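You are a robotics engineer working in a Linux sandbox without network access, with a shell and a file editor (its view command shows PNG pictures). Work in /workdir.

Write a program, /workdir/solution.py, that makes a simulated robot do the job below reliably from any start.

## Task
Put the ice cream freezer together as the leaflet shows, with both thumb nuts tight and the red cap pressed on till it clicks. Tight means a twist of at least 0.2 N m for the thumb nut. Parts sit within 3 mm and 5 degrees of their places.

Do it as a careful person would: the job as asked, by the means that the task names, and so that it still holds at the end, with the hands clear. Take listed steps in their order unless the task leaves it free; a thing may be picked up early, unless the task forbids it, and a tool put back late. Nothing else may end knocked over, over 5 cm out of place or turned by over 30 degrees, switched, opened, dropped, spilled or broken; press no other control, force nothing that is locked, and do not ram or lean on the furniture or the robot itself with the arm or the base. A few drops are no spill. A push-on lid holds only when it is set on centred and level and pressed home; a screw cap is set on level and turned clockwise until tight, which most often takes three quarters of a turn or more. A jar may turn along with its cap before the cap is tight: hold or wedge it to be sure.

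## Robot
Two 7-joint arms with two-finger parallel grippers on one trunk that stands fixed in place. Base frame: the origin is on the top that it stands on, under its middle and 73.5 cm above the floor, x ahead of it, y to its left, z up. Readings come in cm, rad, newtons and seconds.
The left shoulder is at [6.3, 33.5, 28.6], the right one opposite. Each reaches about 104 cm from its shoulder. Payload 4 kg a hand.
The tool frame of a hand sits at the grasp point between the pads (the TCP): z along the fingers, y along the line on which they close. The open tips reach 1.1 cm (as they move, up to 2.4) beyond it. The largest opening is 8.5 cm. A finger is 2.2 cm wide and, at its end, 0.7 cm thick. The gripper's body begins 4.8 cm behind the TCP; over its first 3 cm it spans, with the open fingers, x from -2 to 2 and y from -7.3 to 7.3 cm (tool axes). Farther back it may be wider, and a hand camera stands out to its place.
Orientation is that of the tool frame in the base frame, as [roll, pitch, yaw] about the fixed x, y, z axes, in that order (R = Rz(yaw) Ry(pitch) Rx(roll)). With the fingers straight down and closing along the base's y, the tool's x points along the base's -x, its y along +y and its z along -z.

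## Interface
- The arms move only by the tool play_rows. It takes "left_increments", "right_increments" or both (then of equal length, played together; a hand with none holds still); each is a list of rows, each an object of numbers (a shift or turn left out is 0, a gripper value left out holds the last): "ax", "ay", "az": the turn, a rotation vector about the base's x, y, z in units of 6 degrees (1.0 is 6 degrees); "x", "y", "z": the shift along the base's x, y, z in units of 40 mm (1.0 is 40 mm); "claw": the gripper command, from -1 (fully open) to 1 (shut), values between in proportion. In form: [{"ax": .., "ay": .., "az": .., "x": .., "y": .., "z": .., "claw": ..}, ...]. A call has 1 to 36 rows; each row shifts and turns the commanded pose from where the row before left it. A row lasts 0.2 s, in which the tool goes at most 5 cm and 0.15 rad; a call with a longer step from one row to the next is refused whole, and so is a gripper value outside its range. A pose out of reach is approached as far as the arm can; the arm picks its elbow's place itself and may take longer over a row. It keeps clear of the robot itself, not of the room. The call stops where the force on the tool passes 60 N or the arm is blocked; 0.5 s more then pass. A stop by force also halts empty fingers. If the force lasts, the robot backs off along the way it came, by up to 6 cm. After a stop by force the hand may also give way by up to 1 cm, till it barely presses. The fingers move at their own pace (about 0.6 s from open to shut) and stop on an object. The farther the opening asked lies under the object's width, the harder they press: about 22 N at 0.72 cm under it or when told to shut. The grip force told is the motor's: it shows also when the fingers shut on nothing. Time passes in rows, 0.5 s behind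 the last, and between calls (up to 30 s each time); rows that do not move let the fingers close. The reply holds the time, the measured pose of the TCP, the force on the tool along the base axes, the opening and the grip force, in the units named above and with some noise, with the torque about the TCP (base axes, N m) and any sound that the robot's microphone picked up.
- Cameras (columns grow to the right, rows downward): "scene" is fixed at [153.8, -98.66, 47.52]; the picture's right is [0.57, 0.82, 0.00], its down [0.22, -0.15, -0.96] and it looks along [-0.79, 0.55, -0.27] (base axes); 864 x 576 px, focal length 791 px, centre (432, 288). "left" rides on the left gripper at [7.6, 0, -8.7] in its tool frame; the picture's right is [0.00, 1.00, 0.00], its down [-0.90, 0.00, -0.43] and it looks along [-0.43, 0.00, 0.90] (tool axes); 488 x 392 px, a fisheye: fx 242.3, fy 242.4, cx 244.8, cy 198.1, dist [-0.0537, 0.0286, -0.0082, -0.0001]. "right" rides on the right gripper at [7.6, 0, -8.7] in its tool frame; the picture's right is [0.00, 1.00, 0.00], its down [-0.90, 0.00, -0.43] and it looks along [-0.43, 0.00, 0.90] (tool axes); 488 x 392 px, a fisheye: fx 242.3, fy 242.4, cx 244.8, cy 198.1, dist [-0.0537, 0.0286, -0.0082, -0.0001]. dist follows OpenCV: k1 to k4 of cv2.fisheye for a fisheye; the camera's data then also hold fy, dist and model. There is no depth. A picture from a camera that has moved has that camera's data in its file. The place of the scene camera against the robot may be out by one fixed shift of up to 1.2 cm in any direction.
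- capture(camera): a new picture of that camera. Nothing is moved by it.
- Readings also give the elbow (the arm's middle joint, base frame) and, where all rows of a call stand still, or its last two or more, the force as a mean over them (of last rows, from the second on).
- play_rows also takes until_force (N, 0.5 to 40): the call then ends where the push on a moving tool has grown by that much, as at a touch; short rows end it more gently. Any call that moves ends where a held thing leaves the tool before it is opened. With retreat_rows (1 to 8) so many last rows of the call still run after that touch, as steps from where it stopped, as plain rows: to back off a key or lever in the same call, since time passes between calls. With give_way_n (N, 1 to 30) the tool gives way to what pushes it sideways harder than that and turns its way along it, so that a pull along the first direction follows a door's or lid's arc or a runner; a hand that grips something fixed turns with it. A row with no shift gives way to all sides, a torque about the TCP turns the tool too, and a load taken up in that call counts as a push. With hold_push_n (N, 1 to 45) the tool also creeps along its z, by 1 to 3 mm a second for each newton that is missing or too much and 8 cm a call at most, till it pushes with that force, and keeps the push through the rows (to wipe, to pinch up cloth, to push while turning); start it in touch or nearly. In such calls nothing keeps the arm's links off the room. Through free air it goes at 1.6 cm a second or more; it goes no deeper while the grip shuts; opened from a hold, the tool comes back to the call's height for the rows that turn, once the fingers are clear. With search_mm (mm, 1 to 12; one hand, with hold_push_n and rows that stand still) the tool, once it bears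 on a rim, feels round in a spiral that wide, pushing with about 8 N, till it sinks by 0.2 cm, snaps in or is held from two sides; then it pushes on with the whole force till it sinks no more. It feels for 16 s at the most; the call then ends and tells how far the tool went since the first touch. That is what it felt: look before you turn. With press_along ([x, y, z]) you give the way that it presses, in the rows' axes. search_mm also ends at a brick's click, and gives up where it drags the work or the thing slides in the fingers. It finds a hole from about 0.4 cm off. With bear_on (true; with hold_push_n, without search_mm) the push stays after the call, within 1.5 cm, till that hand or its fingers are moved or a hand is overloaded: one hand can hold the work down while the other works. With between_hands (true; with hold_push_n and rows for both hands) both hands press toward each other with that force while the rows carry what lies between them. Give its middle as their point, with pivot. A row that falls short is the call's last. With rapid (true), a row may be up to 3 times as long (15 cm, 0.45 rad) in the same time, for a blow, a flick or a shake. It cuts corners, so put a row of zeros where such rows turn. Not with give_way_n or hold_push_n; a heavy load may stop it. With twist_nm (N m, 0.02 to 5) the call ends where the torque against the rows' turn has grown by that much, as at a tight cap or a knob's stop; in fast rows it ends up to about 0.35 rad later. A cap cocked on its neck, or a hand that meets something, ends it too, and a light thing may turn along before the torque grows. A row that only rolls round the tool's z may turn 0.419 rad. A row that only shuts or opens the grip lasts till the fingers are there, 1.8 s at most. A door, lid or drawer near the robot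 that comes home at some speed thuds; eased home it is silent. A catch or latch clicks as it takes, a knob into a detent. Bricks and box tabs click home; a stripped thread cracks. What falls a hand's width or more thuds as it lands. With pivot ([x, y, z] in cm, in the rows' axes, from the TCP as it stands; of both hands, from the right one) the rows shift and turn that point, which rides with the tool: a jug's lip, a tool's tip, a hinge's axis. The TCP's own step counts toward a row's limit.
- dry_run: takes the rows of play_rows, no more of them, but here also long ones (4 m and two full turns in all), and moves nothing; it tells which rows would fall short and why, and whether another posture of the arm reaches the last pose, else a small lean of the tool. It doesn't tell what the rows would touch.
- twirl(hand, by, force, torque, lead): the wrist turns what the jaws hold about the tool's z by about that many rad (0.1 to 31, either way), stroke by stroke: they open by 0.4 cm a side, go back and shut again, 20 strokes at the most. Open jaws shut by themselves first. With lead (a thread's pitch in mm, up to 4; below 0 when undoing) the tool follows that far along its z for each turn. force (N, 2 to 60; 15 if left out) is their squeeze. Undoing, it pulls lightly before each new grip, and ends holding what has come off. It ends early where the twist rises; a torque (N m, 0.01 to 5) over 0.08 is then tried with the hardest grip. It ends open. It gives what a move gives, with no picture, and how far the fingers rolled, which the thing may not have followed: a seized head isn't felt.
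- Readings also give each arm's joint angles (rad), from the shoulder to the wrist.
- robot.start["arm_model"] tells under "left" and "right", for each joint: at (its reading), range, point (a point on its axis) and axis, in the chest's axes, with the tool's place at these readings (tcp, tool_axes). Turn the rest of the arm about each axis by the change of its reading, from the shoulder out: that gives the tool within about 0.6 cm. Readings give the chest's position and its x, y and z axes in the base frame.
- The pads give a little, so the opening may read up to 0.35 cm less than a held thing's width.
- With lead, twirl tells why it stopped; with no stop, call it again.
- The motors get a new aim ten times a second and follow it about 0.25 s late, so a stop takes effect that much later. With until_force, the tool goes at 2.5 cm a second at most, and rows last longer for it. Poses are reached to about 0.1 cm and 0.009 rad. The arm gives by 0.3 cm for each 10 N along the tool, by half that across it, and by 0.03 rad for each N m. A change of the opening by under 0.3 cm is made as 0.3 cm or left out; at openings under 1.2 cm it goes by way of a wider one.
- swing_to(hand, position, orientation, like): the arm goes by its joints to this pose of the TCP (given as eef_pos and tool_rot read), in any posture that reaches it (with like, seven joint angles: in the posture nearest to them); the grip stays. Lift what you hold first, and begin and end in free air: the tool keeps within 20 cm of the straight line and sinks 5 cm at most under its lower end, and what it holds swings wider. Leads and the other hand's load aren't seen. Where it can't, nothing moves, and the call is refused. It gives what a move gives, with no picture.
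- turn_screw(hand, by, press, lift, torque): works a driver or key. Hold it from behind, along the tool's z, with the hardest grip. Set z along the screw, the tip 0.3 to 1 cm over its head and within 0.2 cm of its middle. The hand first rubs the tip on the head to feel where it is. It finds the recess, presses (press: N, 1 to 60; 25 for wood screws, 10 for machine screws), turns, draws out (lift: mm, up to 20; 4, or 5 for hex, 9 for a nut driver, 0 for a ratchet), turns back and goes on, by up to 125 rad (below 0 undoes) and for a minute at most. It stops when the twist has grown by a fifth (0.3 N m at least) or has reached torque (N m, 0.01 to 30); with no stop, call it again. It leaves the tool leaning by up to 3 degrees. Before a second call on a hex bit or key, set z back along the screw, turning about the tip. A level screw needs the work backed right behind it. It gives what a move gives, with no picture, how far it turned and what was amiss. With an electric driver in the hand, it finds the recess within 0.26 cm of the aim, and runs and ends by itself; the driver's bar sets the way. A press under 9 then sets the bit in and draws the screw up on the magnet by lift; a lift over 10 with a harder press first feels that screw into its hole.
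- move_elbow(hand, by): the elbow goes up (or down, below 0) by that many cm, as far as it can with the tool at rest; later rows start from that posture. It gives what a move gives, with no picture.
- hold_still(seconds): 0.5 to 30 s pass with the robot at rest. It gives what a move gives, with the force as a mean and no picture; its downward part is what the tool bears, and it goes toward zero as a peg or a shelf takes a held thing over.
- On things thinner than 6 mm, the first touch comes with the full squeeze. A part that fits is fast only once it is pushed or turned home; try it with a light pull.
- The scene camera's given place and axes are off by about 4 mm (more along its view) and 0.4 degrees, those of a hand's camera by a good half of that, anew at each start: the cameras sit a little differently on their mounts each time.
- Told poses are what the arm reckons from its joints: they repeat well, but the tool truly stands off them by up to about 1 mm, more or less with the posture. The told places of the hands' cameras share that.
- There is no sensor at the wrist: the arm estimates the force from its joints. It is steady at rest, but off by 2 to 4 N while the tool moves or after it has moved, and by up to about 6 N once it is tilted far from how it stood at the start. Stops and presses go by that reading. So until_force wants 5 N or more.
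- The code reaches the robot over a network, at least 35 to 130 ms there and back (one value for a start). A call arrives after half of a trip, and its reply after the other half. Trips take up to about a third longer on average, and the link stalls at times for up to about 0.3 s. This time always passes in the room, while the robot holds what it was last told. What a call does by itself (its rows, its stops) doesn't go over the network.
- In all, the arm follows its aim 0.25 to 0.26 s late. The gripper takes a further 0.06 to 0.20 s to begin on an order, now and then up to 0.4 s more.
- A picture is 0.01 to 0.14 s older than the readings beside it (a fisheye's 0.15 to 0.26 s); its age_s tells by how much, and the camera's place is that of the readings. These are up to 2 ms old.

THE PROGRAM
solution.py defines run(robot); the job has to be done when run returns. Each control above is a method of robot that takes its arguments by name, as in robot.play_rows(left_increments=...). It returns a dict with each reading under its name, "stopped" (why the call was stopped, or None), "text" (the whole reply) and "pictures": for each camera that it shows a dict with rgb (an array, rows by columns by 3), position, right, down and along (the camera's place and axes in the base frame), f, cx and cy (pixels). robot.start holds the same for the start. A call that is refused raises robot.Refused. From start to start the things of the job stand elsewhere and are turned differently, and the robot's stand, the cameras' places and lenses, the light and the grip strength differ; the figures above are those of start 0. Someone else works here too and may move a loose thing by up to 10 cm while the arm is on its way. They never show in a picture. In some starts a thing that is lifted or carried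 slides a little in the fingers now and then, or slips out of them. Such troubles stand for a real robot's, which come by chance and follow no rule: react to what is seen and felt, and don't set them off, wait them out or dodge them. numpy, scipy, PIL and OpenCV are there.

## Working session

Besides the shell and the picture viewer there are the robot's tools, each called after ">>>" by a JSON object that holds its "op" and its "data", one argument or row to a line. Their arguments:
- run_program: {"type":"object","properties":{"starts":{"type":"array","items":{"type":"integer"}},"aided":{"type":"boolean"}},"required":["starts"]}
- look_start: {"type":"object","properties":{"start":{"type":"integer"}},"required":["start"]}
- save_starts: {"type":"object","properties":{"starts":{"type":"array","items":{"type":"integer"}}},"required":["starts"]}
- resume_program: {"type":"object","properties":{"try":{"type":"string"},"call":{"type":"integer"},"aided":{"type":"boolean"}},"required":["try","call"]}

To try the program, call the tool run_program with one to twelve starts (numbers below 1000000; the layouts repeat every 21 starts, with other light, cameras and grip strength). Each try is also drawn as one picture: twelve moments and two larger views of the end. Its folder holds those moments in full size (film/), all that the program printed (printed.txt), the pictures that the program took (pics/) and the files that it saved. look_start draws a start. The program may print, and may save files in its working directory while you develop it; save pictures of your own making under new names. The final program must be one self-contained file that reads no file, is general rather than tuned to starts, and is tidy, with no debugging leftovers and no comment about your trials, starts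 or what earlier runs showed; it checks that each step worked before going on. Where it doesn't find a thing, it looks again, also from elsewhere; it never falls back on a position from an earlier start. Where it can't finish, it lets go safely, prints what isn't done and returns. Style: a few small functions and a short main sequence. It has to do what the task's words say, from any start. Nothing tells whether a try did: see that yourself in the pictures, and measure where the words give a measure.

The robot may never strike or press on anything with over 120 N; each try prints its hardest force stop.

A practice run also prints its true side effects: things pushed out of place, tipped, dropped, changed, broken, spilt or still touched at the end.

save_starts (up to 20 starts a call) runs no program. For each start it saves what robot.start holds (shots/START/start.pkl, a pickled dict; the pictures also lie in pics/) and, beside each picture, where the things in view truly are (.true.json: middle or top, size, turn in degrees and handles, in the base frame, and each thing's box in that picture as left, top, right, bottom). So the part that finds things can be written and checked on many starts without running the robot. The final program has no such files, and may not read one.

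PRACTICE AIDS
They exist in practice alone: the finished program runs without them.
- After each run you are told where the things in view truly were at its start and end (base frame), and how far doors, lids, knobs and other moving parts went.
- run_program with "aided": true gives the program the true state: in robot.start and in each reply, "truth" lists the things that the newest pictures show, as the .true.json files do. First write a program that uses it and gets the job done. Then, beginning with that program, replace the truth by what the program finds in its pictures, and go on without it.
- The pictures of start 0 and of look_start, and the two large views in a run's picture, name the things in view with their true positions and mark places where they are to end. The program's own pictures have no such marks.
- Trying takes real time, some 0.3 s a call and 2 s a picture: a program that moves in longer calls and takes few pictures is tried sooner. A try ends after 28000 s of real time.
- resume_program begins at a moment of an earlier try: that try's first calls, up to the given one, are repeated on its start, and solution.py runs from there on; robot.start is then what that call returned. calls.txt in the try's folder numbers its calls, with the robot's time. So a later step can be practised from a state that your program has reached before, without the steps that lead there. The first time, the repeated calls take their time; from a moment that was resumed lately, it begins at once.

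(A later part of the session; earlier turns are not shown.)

>>> {"op": "run_program", "data": {
  "starts": [133,134,135,136,137,138,139,140,141,142,143,144]
}}

```text
start 133: the program ran to its end; ended at 1812 s after 856 calls; force stops 0; side effects: none; picture: runs/071_start133/film.png
truly, at the start (base frame, cm): pine freezer tub middle [49.9, -19.5, 10.0], turned -88.0 degrees; cream can middle [32.5, -20.7, 7.3], turned -3.0 degrees; dasher middle [18.3, -14.9, 10.3], turned -79.0 degrees; can lid middle [24.3, -34.5, 2.4], turned -22.0 degrees; top bridge middle [83.6, -24.2, 2.3], turned -27.0 degrees; freezer crank middle [81.2, -36.1, 4.1], turned 65.0 degrees; thumb nut middle [72.1, -14.5, 2.0], turned 10.0 degrees; thumb nut middle [45.8, -36.0, 2.0], turned 50.0 degrees; crank cap middle [32.9, -29.3, 2.1], turned -7.0 degrees; leaflet middle [73.6, 14.3, 13.3], turned 10.0 degrees; blue pastry board middle [49.1, -21.0, 0.6], turned -2.0 degrees; mill crank middle [43.0, 45.9, 39.7], turned to 0.0 degrees (shut 0.0, open 360.0)
truly, at the end (base frame, cm): pine freezer tub middle [49.8, -19.4, 10.0], turned -96.0 degrees; cream can middle [49.8, -19.4, 8.7], turned -31.0 degrees; dasher middle [49.7, -19.4, 12.1], turned -95.0 degrees; can lid middle [49.7, -19.4, 15.2], turned -28.0 degrees; top bridge middle [49.7, -19.4, 17.5], turned 84.0 degrees; freezer crank middle [50.0, -16.2, 21.3], turned 85.0 degrees; thumb nut middle [48.9, -29.2, 18.1], turned -37.0 degrees; thumb nut middle [50.8, -9.5, 18.1], turned 94.0 degrees; crank cap middle [49.8, -19.4, 21.2], turned 8.0 degrees; mill crank middle [43.0, 45.9, 39.7], turned to 0.0 degrees (shut 0.0, open 360.0); blue pastry board middle [49.1, -21.0, 0.6], turned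 -2.0 degrees; hand coffee mill middle [43.0, 52.0, 26.5], turned -90.0 degrees
truly, parts that move: mill crank turns from 0 (shut) to 360 (open) degrees: 0 at the start, 0 to 0 on the way, 0 at the end; grounds drawer slides from 0 (shut) to 80 (open) mm: -0 at the start, -0 to -0 on the way, -0 at the end
crank: it slipped out of the fingers; trying again
The freezer is put together.

start 134: the program ran to its end; ended at 1811 s after 753 calls; force stops 0; side effects: none; picture: runs/071_start134/film.png
truly, at the start (base frame, cm): pine freezer tub middle [52.3, -17.4, 10.0], turned 0.0 degrees; cream can middle [33.4, -18.0, 7.3], turned 90.0 degrees; dasher middle [19.5, -17.3, 10.3], turned 154.0 degrees; can lid middle [17.6, -34.5, 2.2], turned -102.0 degrees; top bridge middle [87.9, -26.3, 2.3], turned 88.0 degrees; freezer crank middle [71.6, -37.4, 4.1], turned 6.0 degrees; thumb nut middle [76.2, -31.5, 2.0], turned -169.0 degrees; thumb nut middle [73.7, -19.6, 2.0], turned 37.0 degrees; crank cap middle [42.7, -28.3, 2.1], turned 170.0 degrees; leaflet middle [75.8, 12.8, 13.3], turned -1.0 degrees; blue pastry board middle [52.3, -21.4, 0.6], turned 0.0 degrees
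truly, at the end (base frame, cm): pine freezer tub middle [52.0, -17.6, 10.0], turned -9.0 degrees; cream can middle [51.9, -17.7, 8.7], turned 47.0 degrees; dasher middle [51.8, -17.7, 12.1], turned 171.0 degrees; can lid middle [51.9, -17.7, 15.2], turned -167.0 degrees; top bridge middle [51.9, -17.6, 17.5], turned 172.0 degrees; freezer crank middle [55.0, -18.2, 21.3], turned -9.0 degrees; thumb nut middle [42.2, -16.1, 18.1], turned 167.0 degrees; thumb nut middle [61.8, -19.1, 18.1], turned 20.0 degrees; crank cap middle [51.8, -17.7, 21.2], turned -150.0 degrees; mill crank middle [43.0, 45.9, 39.7], turned to 0.0 degrees (shut 0.0, open 360.0); blue pastry board middle [52.3, -21.4, 0.6], turned 0.0 degrees; hand coffee mill middle [43.0, 52.0, 26.5], turned -90.0 degrees; grounds drawer middle [40.7, 52.0, 19.8], slid to -0.0 (shut 0.0, open 8.0); leaflet middle [75.8, 12.8, 13.3], turned -1.0 degrees
truly, parts that move: mill crank turns from 0 (shut) to 360 (open) degrees: 0 at the start, 0 to 0 on the way, 0 at the end; grounds drawer slides from 0 (shut) to 80 (open) mm: -0 at the start, -0 to -0 on the way, -0 at the end
The freezer is put together.

start 135: the program ran to its end; ended at 1599 s after 706 calls; force stops 0; side effects: none; picture: runs/071_start135/film.png
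truly, at the start (base frame, cm): pine freezer tub middle [51.2, -17.1, 10.0], turned 0.0 degrees; cream can middle [32.2, -20.7, 7.3], turned 0.0 degrees; dasher middle [29.6, -9.6, 10.3], turned -29.0 degrees; can lid middle [30.9, -32.6, 2.4], turned 75.0 degrees; top bridge middle [76.8, -19.6, 2.3], turned 170.0 degrees; freezer crank middle [77.9, -31.7, 4.1], turned -134.0 degrees; thumb nut middle [48.4, -36.9, 2.0], turned 162.0 degrees; thumb nut middle [63.3, -34.7, 2.0], turned 159.0 degrees; crank cap middle [40.1, -28.6, 2.1], turned -119.0 degrees; blue pastry board middle [51.2, -21.1, 0.6], turned 0.0 degrees; leaflet middle [75.1, 11.9, 13.3], turned 1.0 degrees
truly, at the end (base frame, cm): pine freezer tub middle [50.8, -16.9, 10.0], turned -13.0 degrees; cream can middle [50.9, -16.9, 8.7], turned -44.0 degrees; dasher middle [50.9, -16.8, 12.1], turned -13.0 degrees; can lid middle [50.9, -16.8, 15.2], turned 113.0 degrees; top bridge middle [50.8, -16.8, 17.5], turned 167.0 degrees; freezer crank middle [47.8, -16.0, 21.3], turned 166.0 degrees; thumb nut middle [41.2, -14.6, 18.1], turned 162.0 degrees; thumb nut middle [60.5, -19.1, 18.1], turned 134.0 degrees; crank cap middle [50.9, -16.8, 21.2], turned -106.0 degrees; blue pastry board middle [51.2, -21.1, 0.6], turned 0.0 degrees; hand coffee mill middle [43.0, 52.0, 26.5], turned -90.0 degrees; grounds drawer middle [40.7, 52.0, 19.8], slid to -0.0 (shut 0.0, open 8.0)
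truly, parts that move: grounds drawer slides from 0 (shut) to 80 (open) mm: -0 at the start, -0 to -0 on the way, -0 at the end; mill crank turns from 0 (shut) to 360 (open) degrees: 0 at the start, 0 to 0 on the way, 0 at the end
The freezer is put together.

start 136: the program ran to its end; ended at 1948 s after 817 calls; force stops 0; side effects: none; picture: runs/071_start136/film.png
truly, at the start (base frame, cm): pine freezer tub middle [55.2, -17.3, 10.0], turned 2.0 degrees; cream can middle [36.6, -30.1, 7.3], turned -28.0 degrees; dasher middle [24.2, -15.0, 10.3], turned 163.0 degrees; can lid middle [18.1, -32.5, 2.1], turned 99.0 degrees; top bridge middle [84.5, -16.1, 2.3], turned 23.0 degrees; freezer crank middle [87.7, -31.4, 4.1], turned -91.0 degrees; thumb nut middle [64.3, -34.8, 2.0], turned 60.0 degrees; thumb nut middle [75.9, -36.5, 2.0], turned -13.0 degrees; crank cap middle [52.6, -28.9, 2.1], turned 38.0 degrees; leaflet middle [70.2, 14.5, 13.3], turned -12.0 degrees; blue pastry board middle [55.3, -21.3, 0.6], turned 2.0 degrees; mill crank middle [43.0, 45.9, 39.7], turned to 0.0 degrees (shut 0.0, open 360.0)
truly, at the end (base frame, cm): pine freezer tub middle [54.9, -17.3, 10.0], turned -9.0 degrees; cream can middle [54.9, -17.3, 8.7], turned -64.0 degrees; dasher middle [54.9, -17.2, 12.1], turned 172.0 degrees; can lid middle [54.9, -17.2, 15.2], turned 90.0 degrees; top bridge middle [54.9, -17.3, 17.5], turned -8.0 degrees; freezer crank middle [58.1, -17.6, 21.3], turned -8.0 degrees; thumb nut middle [64.7, -18.8, 18.1], turned 73.0 degrees; thumb nut middle [45.1, -15.8, 18.1], turned -19.0 degrees; crank cap middle [54.9, -17.2, 21.2], turned 36.0 degrees; mill crank middle [43.0, 45.9, 39.7], turned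 to 0.0 degrees (shut 0.0, open 360.0); blue pastry board middle [55.3, -21.3, 0.6], turned 2.0 degrees; hand coffee mill middle [43.0, 52.0, 26.5], turned -90.0 degrees; grounds drawer middle [40.8, 52.0, 19.8], slid to -0.0 (shut 0.0, open 8.0); leaflet middle [70.2, 14.5, 13.3], turned -12.0 degrees
truly, parts that move: mill crank turns from 0 (shut) to 360 (open) degrees: 0 at the start, 0 to 0 on the way, 0 at the end; grounds drawer slides from 0 (shut) to 80 (open) mm: -0 at the start, -0 to -0 on the way, -0 at the end
bridge: it slipped out of the fingers; trying again
first thumb nut: it slipped out of the fingers; trying again
first thumb nut: it slipped out of the fingers; trying again
The freezer is put together.

start 137: the program ran to its end; ended at 1772 s after 795 calls; force stops 0; side effects: none; picture: runs/071_start137/film.png
truly, at the start (base frame, cm): pine freezer tub middle [50.6, -16.5, 10.0], turned -1.0 degrees; cream can middle [31.5, -19.7, 7.3], turned -1.0 degrees; dasher middle [15.4, -9.8, 10.3], turned -52.0 degrees; can lid middle [23.2, -33.4, 2.4], turned 46.0 degrees; top bridge middle [87.6, -30.6, 2.2], turned -7.0 degrees; freezer crank middle [48.6, -35.5, 4.1], turned 99.0 degrees; thumb nut middle [74.5, -18.3, 2.0], turned -58.0 degrees; thumb nut middle [80.5, -17.2, 2.0], turned 70.0 degrees; crank cap middle [34.6, -10.4, 2.1], turned 3.0 degrees; mill crank middle [43.0, 45.9, 39.7], turned to 0.0 degrees (shut 0.0, open 360.0); blue pastry board middle [50.5, -20.5, 0.6], turned -1.0 degrees
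truly, at the end (base frame, cm): pine freezer tub middle [50.0, -16.2, 10.0], turned -11.0 degrees; cream can middle [50.0, -16.3, 8.7], turned -24.0 degrees; dasher middle [49.9, -16.3, 12.1], turned 170.0 degrees; can lid middle [49.9, -16.3, 15.2], turned -19.0 degrees; top bridge middle [49.9, -16.2, 17.5], turned 169.0 degrees; freezer crank middle [46.8, -15.7, 21.3], turned 170.0 degrees; thumb nut middle [59.7, -18.0, 18.1], turned -97.0 degrees; thumb nut middle [40.3, -14.4, 18.1], turned 86.0 degrees; crank cap middle [49.9, -16.3, 21.2], turned -52.0 degrees; mill crank middle [43.0, 45.9, 39.7], turned to 0.0 degrees (shut 0.0, open 360.0); blue pastry board middle [50.5, -20.5, 0.6], turned -1.0 degrees; hand coffee mill middle [43.0, 52.0, 26.5], turned -90.0 degrees; grounds drawer middle [40.7, 52.0, 19.8], slid to -0.0 (shut 0.0, open 8.0); leaflet middle [73.0, 15.3, 13.3], turned -4.0 degrees
truly, parts that move: mill crank turns from 0 (shut) to 360 (open) degrees: 0 at the start, 0 to 0 on the way, 0 at the end; grounds drawer slides from 0 (shut) to 80 (open) mm: -0 at the start, -0 to -0 on the way, -0 at the end
can: the arm was stopped: stopped in row 11 (right hand): the force on the tool changed by as much as was asked; the commanded pose now lies on the row's line, as far along as the tool got; trying again
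The freezer is put together.

start 138: the program ran to its end; ended at 1784 s after 760 calls; force stops 0; side effects: none; picture: runs/071_start138/film.png
truly, at the start (base frame, cm): pine freezer tub middle [47.6, -14.4, 10.0], turned 92.0 degrees; cream can middle [29.7, -20.4, 7.3], turned 1.0 degrees; dasher middle [24.2, -9.6, 10.3], turned 73.0 degrees; can lid middle [11.2, -20.2, 2.1], turned 91.0 degrees; top bridge middle [69.7, -19.4, 2.3], turned -156.0 degrees; freezer crank middle [74.6, -31.5, 4.1], turned 89.0 degrees; thumb nut middle [51.4, -35.8, 2.0], turned 148.0 degrees; thumb nut middle [42.8, -34.5, 2.0], turned -114.0 degrees; crank cap middle [36.1, -31.3, 2.1], turned -93.0 degrees; leaflet middle [68.8, 13.7, 13.3], turned -13.0 degrees; blue pastry board middle [48.7, -20.5, 0.6], turned 1.0 degrees
truly, at the end (base frame, cm): pine freezer tub middle [47.5, -14.3, 10.0], turned 83.0 degrees; cream can middle [47.6, -14.2, 8.7], turned -30.0 degrees; dasher middle [47.7, -14.2, 12.1], turned 84.0 degrees; can lid middle [47.6, -14.3, 15.2], turned -105.0 degrees; top bridge middle [47.6, -14.3, 17.5], turned -97.0 degrees; freezer crank middle [48.0, -11.0, 21.3], turned 83.0 degrees; thumb nut middle [46.4, -24.2, 18.1], turned 142.0 degrees; thumb nut middle [48.7, -4.5, 18.1], turned -165.0 degrees; crank cap middle [47.7, -14.2, 21.2], turned -67.0 degrees; mill crank middle [38.0, 45.9, 39.7], turned to 0.0 degrees (shut 0.0, open 360.0); blue pastry board middle [48.7, -20.5, 0.6], turned 1.0 degrees; hand coffee mill middle [38.0, 52.0, 26.5], turned -90.0 degrees; leaflet middle [68.8, 13.7, 13.3], turned -13.0 degrees; mortar middle [66.0, 49.0, 20.3], turned 90.0 degrees
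truly, parts that move: mill crank turns from 0 (shut) to 360 (open) degrees: 0 at the start, 0 to 0 on the way, 0 at the end; grounds drawer slides from 0 (shut) to 80 (open) mm: -0 at the start, -0 to -0 on the way, -0 at the end
lid: it slipped out of the fingers; trying again
lid: it slipped out of the fingers; trying again
first thumb nut: it slipped out of the fingers; trying again
The freezer is put together.

start 139: the program ran to its end; ended at 1904 s after 984 calls; force stops 0; side effects: none; picture: runs/071_start139/film.png
truly, at the start (base frame, cm): pine freezer tub middle [54.5, -23.7, 10.0], turned 177.0 degrees; cream can middle [36.1, -24.7, 7.3], turned -93.0 degrees; dasher middle [29.9, -7.7, 10.3], turned -63.0 degrees; can lid middle [22.8, -34.1, 2.4], turned -83.0 degrees; top bridge middle [75.5, -15.6, 2.3], turned -66.0 degrees; freezer crank middle [85.7, -32.9, 4.1], turned 88.0 degrees; thumb nut middle [71.8, -36.9, 2.0], turned 178.0 degrees; thumb nut middle [49.5, -36.9, 2.0], turned -160.0 degrees; crank cap middle [38.5, -10.1, 2.1], turned 153.0 degrees; mill crank middle [43.0, 45.9, 39.7], turned to 0.0 degrees (shut 0.0, open 360.0); leaflet middle [70.7, 14.0, 13.3], turned 20.0 degrees; blue pastry board middle [52.6, -20.6, 0.6], turned 0.0 degrees
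truly, at the end (base frame, cm): pine freezer tub middle [54.4, -23.7, 10.0], turned 169.0 degrees; cream can middle [54.4, -23.7, 8.7], turned -121.0 degrees; dasher middle [54.3, -23.7, 12.1], turned -12.0 degrees; can lid middle [54.4, -23.7, 15.2], turned -152.0 degrees; top bridge middle [54.4, -23.6, 17.5], turned -11.0 degrees; freezer crank middle [51.2, -23.0, 21.3], turned 169.0 degrees; thumb nut middle [64.1, -25.6, 18.1], turned 161.0 degrees; thumb nut middle [44.7, -21.7, 18.1], turned -169.0 degrees; crank cap middle [54.3, -23.7, 21.2], turned -160.0 degrees; mill crank middle [43.0, 45.9, 39.7], turned to 0.0 degrees (shut 0.0, open 360.0); blue pastry board middle [52.6, -20.6, 0.6], turned 0.0 degrees; hand coffee mill middle [43.0, 52.0, 26.5], turned -90.0 degrees; grounds drawer middle [40.8, 52.0, 19.8], slid to -0.0 (shut 0.0, open 8.0)
truly, parts that move: mill crank turns from 0 (shut) to 360 (open) degrees: 0 at the start, 0 to 0 on the way, 0 at the end; grounds drawer slides from 0 (shut) to 80 (open) mm: -0 at the start, -0 to -0 on the way, -0 at the end
bridge: the fingers did not close on it as they should; trying again
The freezer is put together.

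start 140: the program ran to its end; ended at 1728 s after 771 calls; force stops 0; side effects: none; picture: runs/071_start140/film.png
truly, at the start (base frame, cm): pine freezer tub middle [56.8, -14.7, 10.0], turned 0.0 degrees; cream can middle [38.9, -19.1, 7.3], turned -94.0 degrees; dasher middle [39.3, -34.4, 10.3], turned -115.0 degrees; can lid middle [26.1, -14.8, 2.4], turned -4.0 degrees; top bridge middle [83.7, -15.7, 2.3], turned 48.0 degrees; freezer crank middle [76.8, -32.8, 4.1], turned 91.0 degrees; thumb nut middle [69.7, -33.7, 2.0], turned -117.0 degrees; thumb nut middle [61.7, -36.4, 1.1], turned 12.0 degrees; crank cap middle [45.3, -26.9, 2.1], turned -96.0 degrees; leaflet middle [74.2, 13.8, 13.3], turned 4.0 degrees; blue pastry board middle [56.8, -18.7, 0.6], turned 0.0 degrees
truly, at the end (base frame, cm): pine freezer tub middle [56.6, -14.4, 10.0], turned -10.0 degrees; cream can middle [56.5, -14.5, 8.7], turned -133.0 degrees; dasher middle [56.4, -14.5, 12.1], turned 170.0 degrees; can lid middle [56.4, -14.5, 15.2], turned -129.0 degrees; top bridge middle [56.5, -14.5, 17.5], turned 170.0 degrees; freezer crank middle [53.3, -14.0, 21.3], turned 171.0 degrees; thumb nut middle [66.3, -16.2, 18.1], turned -151.0 degrees; thumb nut middle [46.8, -12.7, 18.1], turned 64.0 degrees; crank cap middle [56.4, -14.5, 21.2], turned -74.0 degrees; mill crank middle [43.0, 45.9, 39.7], turned to 0.0 degrees (shut 0.0, open 360.0); blue pastry board middle [56.8, -18.7, 0.6], turned 0.0 degrees; hand coffee mill middle [43.0, 52.0, 26.5], turned -90.0 degrees; leaflet middle [74.2, 13.8, 13.3], turned 4.0 degrees
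truly, parts that move: mill crank turns from 0 (shut) to 360 (open) degrees: 0 at the start, 0 to 0 on the way, 0 at the end; grounds drawer slides from 0 (shut) to 80 (open) mm: -0 at the start, -0 to -0 on the way, -0 at the end
can: the fingers did not close on it as they should; trying again
bridge: it slipped out of the fingers; trying again
The freezer is put together.

start 141: the program ran to its end; ended at 2026 s after 931 calls; force stops 0; side effects: none; picture: runs/071_start141/film.png
truly, at the start (base frame, cm): pine freezer tub middle [54.7, -16.1, 10.0], turned 1.0 degrees; cream can middle [36.4, -16.9, 7.3], turned 73.0 degrees; dasher middle [19.2, -14.2, 10.3], turned 105.0 degrees; can lid middle [28.6, -32.6, 2.4], turned -164.0 degrees; top bridge middle [77.2, -16.3, 2.3], turned 67.0 degrees; freezer crank middle [94.9, -28.1, 2.9], turned 145.0 degrees; thumb nut middle [59.7, -34.5, 2.0], turned -24.0 degrees; thumb nut middle [72.2, -33.5, 2.0], turned -123.0 degrees; crank cap middle [52.5, -27.4, 2.1], turned -162.0 degrees; leaflet middle [70.6, 15.3, 13.3], turned -12.0 degrees; blue pastry board middle [54.8, -20.1, 0.6], turned 1.0 degrees; mill crank middle [43.0, 45.9, 39.7], turned to 0.0 degrees (shut 0.0, open 360.0)
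truly, at the end (base frame, cm): pine freezer tub middle [54.1, -16.1, 10.0], turned -8.0 degrees; cream can middle [54.1, -16.1, 8.7], turned 37.0 degrees; dasher middle [54.0, -16.1, 12.1], turned -7.0 degrees; can lid middle [54.1, -16.1, 15.2], turned 139.0 degrees; top bridge middle [54.1, -16.1, 17.5], turned -7.0 degrees; freezer crank middle [57.2, -16.6, 21.3], turned -7.0 degrees; thumb nut middle [63.9, -17.3, 18.1], turned -41.0 degrees; thumb nut middle [44.3, -14.8, 18.1], turned -134.0 degrees; crank cap middle [54.0, -16.1, 21.2], turned -143.0 degrees; mill crank middle [43.0, 45.9, 39.7], turned to 0.0 degrees (shut 0.0, open 360.0); blue pastry board middle [54.8, -20.1, 0.6], turned 1.0 degrees; hand coffee mill middle [43.0, 52.0, 26.5], turned -90.0 degrees; grounds drawer middle [40.8, 52.0, 19.8], slid to -0.0 (shut 0.0, open 8.0); caddy knob middle [59.0, -22.5, -10.3], turned 0.0 degrees; leaflet middle [70.6, 15.3, 13.3], turned -12.0 degrees; salt shaker middle [71.0, -21.5, -9.1], turned 0.0 degrees
truly, parts that move: mill crank turns from 0 (shut) to 360 (open) degrees: 0 at the start, 0 to 0 on the way, 0 at the end; grounds drawer slides from 0 (shut) to 80 (open) mm: -0 at the start, -0 to -0 on the way, -0 at the end
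crank: it slipped out of the fingers; trying again
red cap: it slipped out of the fingers; trying again
red cap: it slipped out of the fingers; trying again
The freezer is put together.

start 142: the program ran to its end; ended at 1849 s after 733 calls; force stops 0; side effects: none; picture: runs/071_start142/film.png
truly, at the start (base frame, cm): pine freezer tub middle [57.3, -16.2, 10.0], turned -3.0 degrees; cream can middle [38.1, -18.7, 7.3], turned -3.0 degrees; dasher middle [24.6, -13.8, 10.3], turned -159.0 degrees; can lid middle [25.2, -30.2, 2.4], turned -136.0 degrees; top bridge middle [87.1, -26.0, 2.3], turned -169.0 degrees; freezer crank middle [84.8, -35.7, 4.1], turned 56.0 degrees; thumb nut middle [42.8, -33.2, 2.0], turned -56.0 degrees; thumb nut middle [58.4, -32.4, 2.0], turned 153.0 degrees; crank cap middle [39.2, -12.0, 2.1], turned -91.0 degrees; leaflet middle [68.4, 14.9, 13.3], turned -2.0 degrees; blue pastry board middle [57.1, -20.2, 0.6], turned -3.0 degrees
truly, at the end (base frame, cm): pine freezer tub middle [56.8, -16.1, 10.0], turned -13.0 degrees; cream can middle [56.8, -16.2, 8.7], turned -43.0 degrees; dasher middle [56.8, -16.3, 12.1], turned 168.0 degrees; can lid middle [56.7, -16.3, 15.2], turned 140.0 degrees; top bridge middle [56.8, -16.2, 17.5], turned 167.0 degrees; freezer crank middle [53.6, -15.6, 21.3], turned 167.0 degrees; thumb nut middle [47.2, -13.8, 18.1], turned -65.0 degrees; thumb nut middle [66.4, -18.4, 18.1], turned 163.0 degrees; crank cap middle [56.7, -16.3, 21.2], turned -46.0 degrees; mill crank middle [43.0, 45.9, 39.7], turned to 0.0 degrees (shut 0.0, open 360.0); blue pastry board middle [57.1, -20.2, 0.6], turned -3.0 degrees; hand coffee mill middle [43.0, 52.0, 26.5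], turned -90.0 degrees; grounds drawer middle [40.7, 52.0, 19.8], slid to -0.0 (shut 0.0, open 8.0); leaflet middle [68.4, 14.9, 13.3], turned -2.0 degrees
truly, parts that move: mill crank turns from 0 (shut) to 360 (open) degrees: 0 at the start, 0 to 0 on the way, 0 at the end; grounds drawer slides from 0 (shut) to 80 (open) mm: -0 at the start, -0 to -0 on the way, -0 at the end
bridge: it slipped out of the fingers; trying again
red cap: the arm was stopped: stopped in row 6 (right hand): the force on the tool changed by as much as was asked; the commanded pose now lies on the row's line, as far along as the tool got; trying again
The freezer is put together.

start 143: the program ran to its end; ended at 2252 s after 1131 calls; force stops 0; side effects: none; picture: runs/071_start143/film.png
truly, at the start (base frame, cm): pine freezer tub middle [52.4, -17.0, 10.0], turned -2.0 degrees; cream can middle [33.9, -20.9, 7.3], turned -157.0 degrees; dasher middle [21.3, -14.5, 10.3], turned -115.0 degrees; can lid middle [19.0, -30.6, 2.4], turned -144.0 degrees; top bridge middle [77.6, -20.5, 2.3], turned 148.0 degrees; freezer crank middle [91.5, -33.9, 1.8], turned -61.0 degrees; thumb nut middle [73.2, -39.2, 1.0], turned -141.0 degrees; thumb nut middle [62.2, -38.7, 1.3], turned -55.0 degrees; crank cap middle [42.9, -31.1, 2.1], turned -134.0 degrees; leaflet middle [71.7, 15.4, 13.3], turned 4.0 degrees; blue pastry board middle [52.3, -21.0, 0.6], turned -2.0 degrees
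truly, at the end (base frame, cm): pine freezer tub middle [52.1, -16.8, 10.0], turned -11.0 degrees; cream can middle [52.1, -16.9, 8.7], turned 160.0 degrees; dasher middle [52.1, -16.8, 12.1], turned 169.0 degrees; can lid middle [52.0, -16.8, 15.2], turned -114.0 degrees; top bridge middle [52.1, -16.8, 17.5], turned 169.0 degrees; freezer crank middle [48.9, -16.2, 21.3], turned 169.0 degrees; thumb nut middle [42.4, -14.9, 18.1], turned -87.0 degrees; thumb nut middle [61.8, -18.7, 18.1], turned -24.0 degrees; crank cap middle [52.1, -16.8, 21.2], turned 122.0 degrees; mill crank middle [43.0, 45.9, 39.7], turned to 0.0 degrees (shut 0.0, open 360.0); blue pastry board middle [52.3, -21.0, 0.6], turned -2.0 degrees; hand coffee mill middle [43.0, 52.0, 26.5], turned -90.0 degrees; grounds drawer middle [40.7, 52.0, 19.8], slid to -0.0 (shut 0.0, open 8.0)
truly, parts that move: mill crank turns from 0 (shut) to 360 (open) degrees: 0 at the start, 0 to 0 on the way, 0 at the end; grounds drawer slides from 0 (shut) to 80 (open) mm: -0 at the start, -0 to -0 on the way, -0 at the end
The freezer is put together.

start 144: the program ran to its end; ended at 1931 s after 1014 calls; force stops 0; side effects: none; picture: runs/071_start144/film.png
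truly, at the start (base frame, cm): pine freezer tub middle [51.7, -16.2, 10.0], turned 0.0 degrees; cream can middle [32.7, -19.8, 7.3], turned 0.0 degrees; dasher middle [19.5, -14.0, 10.3], turned -51.0 degrees; can lid middle [22.8, -30.7, 2.4], turned 0.0 degrees; top bridge middle [75.6, -23.5, 2.3], turned 0.0 degrees; freezer crank middle [90.9, -30.5, 3.5], turned 5.0 degrees; thumb nut middle [84.4, -19.0, 2.0], turned 97.0 degrees; thumb nut middle [59.0, -33.1, 2.0], turned -113.0 degrees; crank cap middle [42.6, -28.9, 2.1], turned -107.0 degrees; blue pastry board middle [51.7, -20.2, 0.6], turned 0.0 degrees; leaflet middle [75.2, 9.6, 13.3], turned 2.0 degrees; mill crank middle [43.0, 45.9, 39.7], turned to 0.0 degrees (shut 0.0, open 360.0)
truly, at the end (base frame, cm): pine freezer tub middle [51.3, -15.9, 10.0], turned -6.0 degrees; cream can middle [51.5, -15.9, 8.7], turned -26.0 degrees; dasher middle [51.4, -16.0, 12.1], turned -6.0 degrees; can lid middle [51.4, -16.0, 15.2], turned 38.0 degrees; top bridge middle [51.3, -16.0, 17.5], turned -6.0 degrees; freezer crank middle [54.7, -16.4, 21.3], turned -6.0 degrees; thumb nut middle [61.2, -17.0, 18.1], turned 91.0 degrees; thumb nut middle [41.5, -14.8, 18.1], turned -143.0 degrees; crank cap middle [51.4, -16.0, 21.3], turned -96.0 degrees; mill crank middle [43.0, 45.9, 39.7], turned to 0.0 degrees (shut 0.0, open 360.0); blue pastry board middle [51.7, -20.2, 0.6], turned 0.0 degrees; hand coffee mill middle [43.0, 52.0, 26.5], turned -90.0 degrees; grounds drawer middle [40.8, 52.0, 19.8], slid to -0.0 (shut 0.0, open 8.0); leaflet middle [75.2, 9.6, 13.3], turned 2.0 degrees
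truly, parts that move: mill crank turns from 0 (shut) to 360 (open) degrees: 0 at the start, 0 to 0 on the way, 0 at the end; grounds drawer slides from 0 (shut) to 80 (open) mm: -0 at the start, -0 to -0 on the way, -0 at the end
first thumb nut: it slipped out of the fingers; trying again
The freezer is put together.
```

```bash
cd /workdir && python - <<'EOF'
import cv2,numpy as np
ims=[]
for s in range(133,145):
    im=cv2.imread(f'/workdir/runs/071_start{s}/film.png')[600:1000,20:620]
    im=cv2.resize(im[100:340,120:440],(427,320)); cv2.putText(im,str(s),(4,20),0,0.7,(0,255,255),2); ims.append(im)
cv2.imwrite('/workdir/tmp/ends.png',np.vstack([np.hstack(ims[i:i+4]) for i in (0,4,8)]))
# true end places as told: tub (x,y,yaw), can, dasher, lid, bridge, cap, nuts, yaws of dasher/bridge/crank
R={133:((49.8,-19.4,-96),[(49.8,-19.4),(49.7,-19.4),(49.7,-19.4),(49.7,-19.4),(49.8,-19.4)],[(48.9,-29.2),(50.8,-9.5)],(-95,84,85)),
134:((52.0,-17.6,-9),[(51.9,-17.7),(51.8,-17.7),(51.9,-17.7),(51.9,-17.6),(51.8,-17.7)],[(42.2,-16.1),(61.8,-19.1)],(171,172,-9)),
135:((50.8,-16.9,-13),[(50.9,-16.9),(50.9,-16.8),(50.9,-16.8),(50.8,-16.8),(50.9,-16.8)],[(41.2,-14.6),(60.5,-19.1)],(-13,167,166)),
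136:((54.9,-17.3,-9),[(54.9,-17.3),(54.9,-17.2),(54.9,-17.2),(54.9,-17.3),(54.9,-17.2)],[(64.7,-18.8),(45.1,-15.8)],(172,-8,-8)),
137:((50.0,-16.2,-11),[(50.0,-16.3),(49.9,-16.3),(49.9,-16.3),(49.9,-16.2),(49.9,-16.3)],[(59.7,-18.0),(40.3,-14.4)],(170,169,170)),
138:((47.5,-14.3,83),[(47.6,-14.2),(47.7,-14.2),(47.6,-14.3),(47.6,-14.3),(47.7,-14.2)],[(46.4,-24.2),(48.7,-4.5)],(84,-97,83)),
139:((54.4,-23.7,169),[(54.4,-23.7),(54.3,-23.7),(54.4,-23.7),(54.4,-23.6),(54.3,-23.7)],[(64.1,-25.6),(44.7,-21.7)],(-12,-11,169)),
140:((56.6,-14.4,-10),[(56.5,-14.5),(56.4,-14.5),(56.4,-14.5),(56.5,-14.5),(56.4,-14.5)],[(66.3,-16.2),(46.8,-12.7)],(170,170,171)),
141:((54.1,-16.1,-8),[(54.1,-16.1),(54.0,-16.1),(54.1,-16.1),(54.1,-16.1),(54.0,-16.1)],[(63.9,-17.3),(44.3,-14.8)],(-7,-7,-7)),
142:((56.8,-16.1,-13),[(56.8,-16.2),(56.8,-16.3),(56.7,-16.3),(56.8,-16.2),(56.7,-16.3)],[(47.2,-13.8),(66.4,-18.4)],(168,167,167)),
143:((52.1,-16.8,-11),[(52.1,-16.9),(52.1,-16.8),(52.0,-16.8),(52.1,-16.8),(52.1,-16.8)],[(42.4,-14.9),(61.8,-18.7)],(169,169,169)),
144:((51.3,-15.9,-6),[(51.5,-15.9),(51.4,-16.0),(51.4,-16.0),(51.3,-16.0),(51.4,-16.0)],[(61.2,-17.0),(41.5,-14.8)],(-6,-6,-6))}
for s,(t,c,n,y) in R.items():
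    m=np.array(t[:2]); a=np.radians(t[2]); u=9.9*np.array([np.cos(a),np.sin(a)])
    print(s,'mm off:',(10*np.linalg.norm(np.array(c)-m,axis=1)).round(1),[round(10*min(np.linalg.norm(p-m-u),np.linalg.norm(p-m+u)),1) for p in np.array(n)],'deg',[(k-t[2]+90)%180-90 for k in y])
EOF
cmp solution.py runs/071_start144/solution.py && echo "solution.py is the tried file"; grep -n -i -E "start [0-9]|trial|debug|todo|earlier|run [0-9]" solution.py; grep -c "print(" solution.py
```

```text
133 mm off: [0. 1. 1. 1. 0.] [np.float64(1.4), np.float64(0.6)] deg [1, 0, 1]
134 mm off: [1.4 2.2 1.4 1.  2.2] [np.float64(0.5), np.float64(0.5)] deg [0, 1, 0]
135 mm off: [1.  1.4 1.4 1.  1.4] [np.float64(0.9), np.float64(0.6)] deg [0, 0, -1]
136 mm off: [0. 1. 1. 0. 1.] [np.float64(0.5), np.float64(0.5)] deg [1, 1, 1]
137 mm off: [1.  1.4 1.4 1.  1.4] [np.float64(0.9), np.float64(0.9)] deg [1, 0, 1]
138 mm off: [1.4 2.2 1.  1.  2.2] [np.float64(1.3), np.float64(0.3)] deg [1, 0, 0]
139 mm off: [0. 1. 0. 1. 1.] [np.float64(0.2), np.float64(1.1)] deg [-1, 0, 0]
140 mm off: [1.4 2.2 2.2 1.4 2.2] [np.float64(0.9), np.float64(0.5)] deg [0, 0, 1]
141 mm off: [0. 1. 0. 0. 1.] [np.float64(1.8), np.float64(0.8)] deg [1, 1, 1]
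142 mm off: [1.  2.  2.2 1.  2.2] [np.float64(0.9), np.float64(0.9)] deg [1, 0, 0]
143 mm off: [1. 0. 1. 0. 0.] [np.float64(0.2), np.float64(0.2)] deg [0, 0, 0]
144 mm off: [2.  1.4 1.4 1.  1.4] [np.float64(0.8), np.float64(0.8)] deg [0, 0, 0]
solution.py is the tried file
3
```

View /workdir/tmp/ends.png

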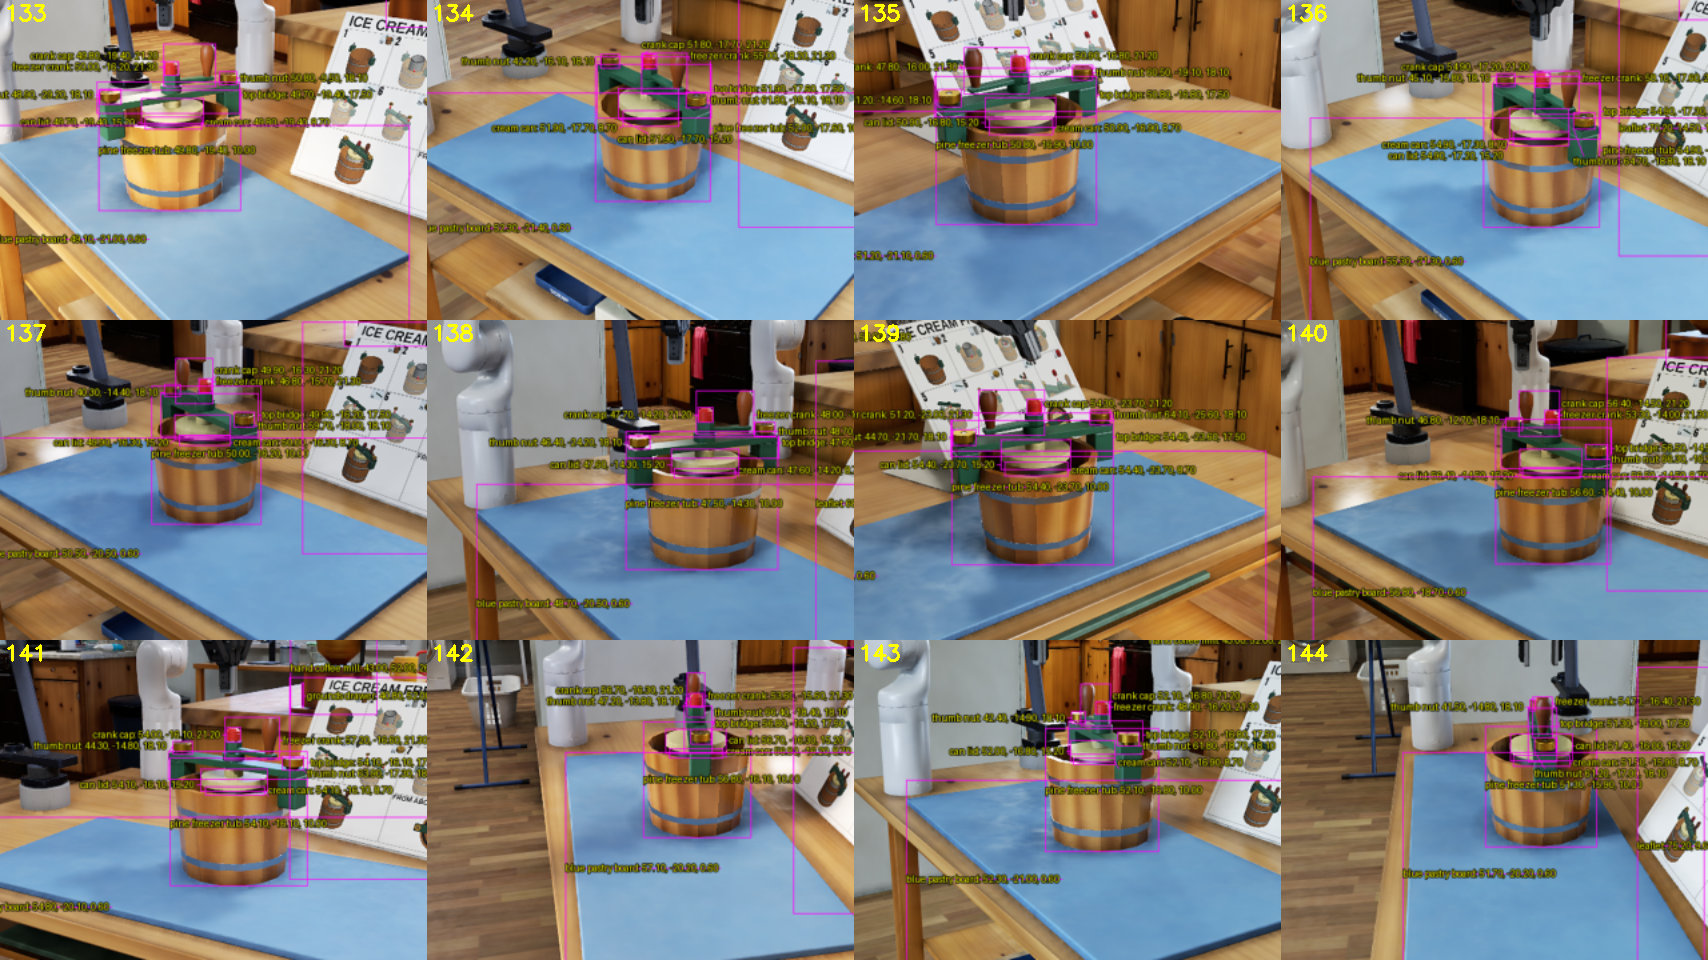

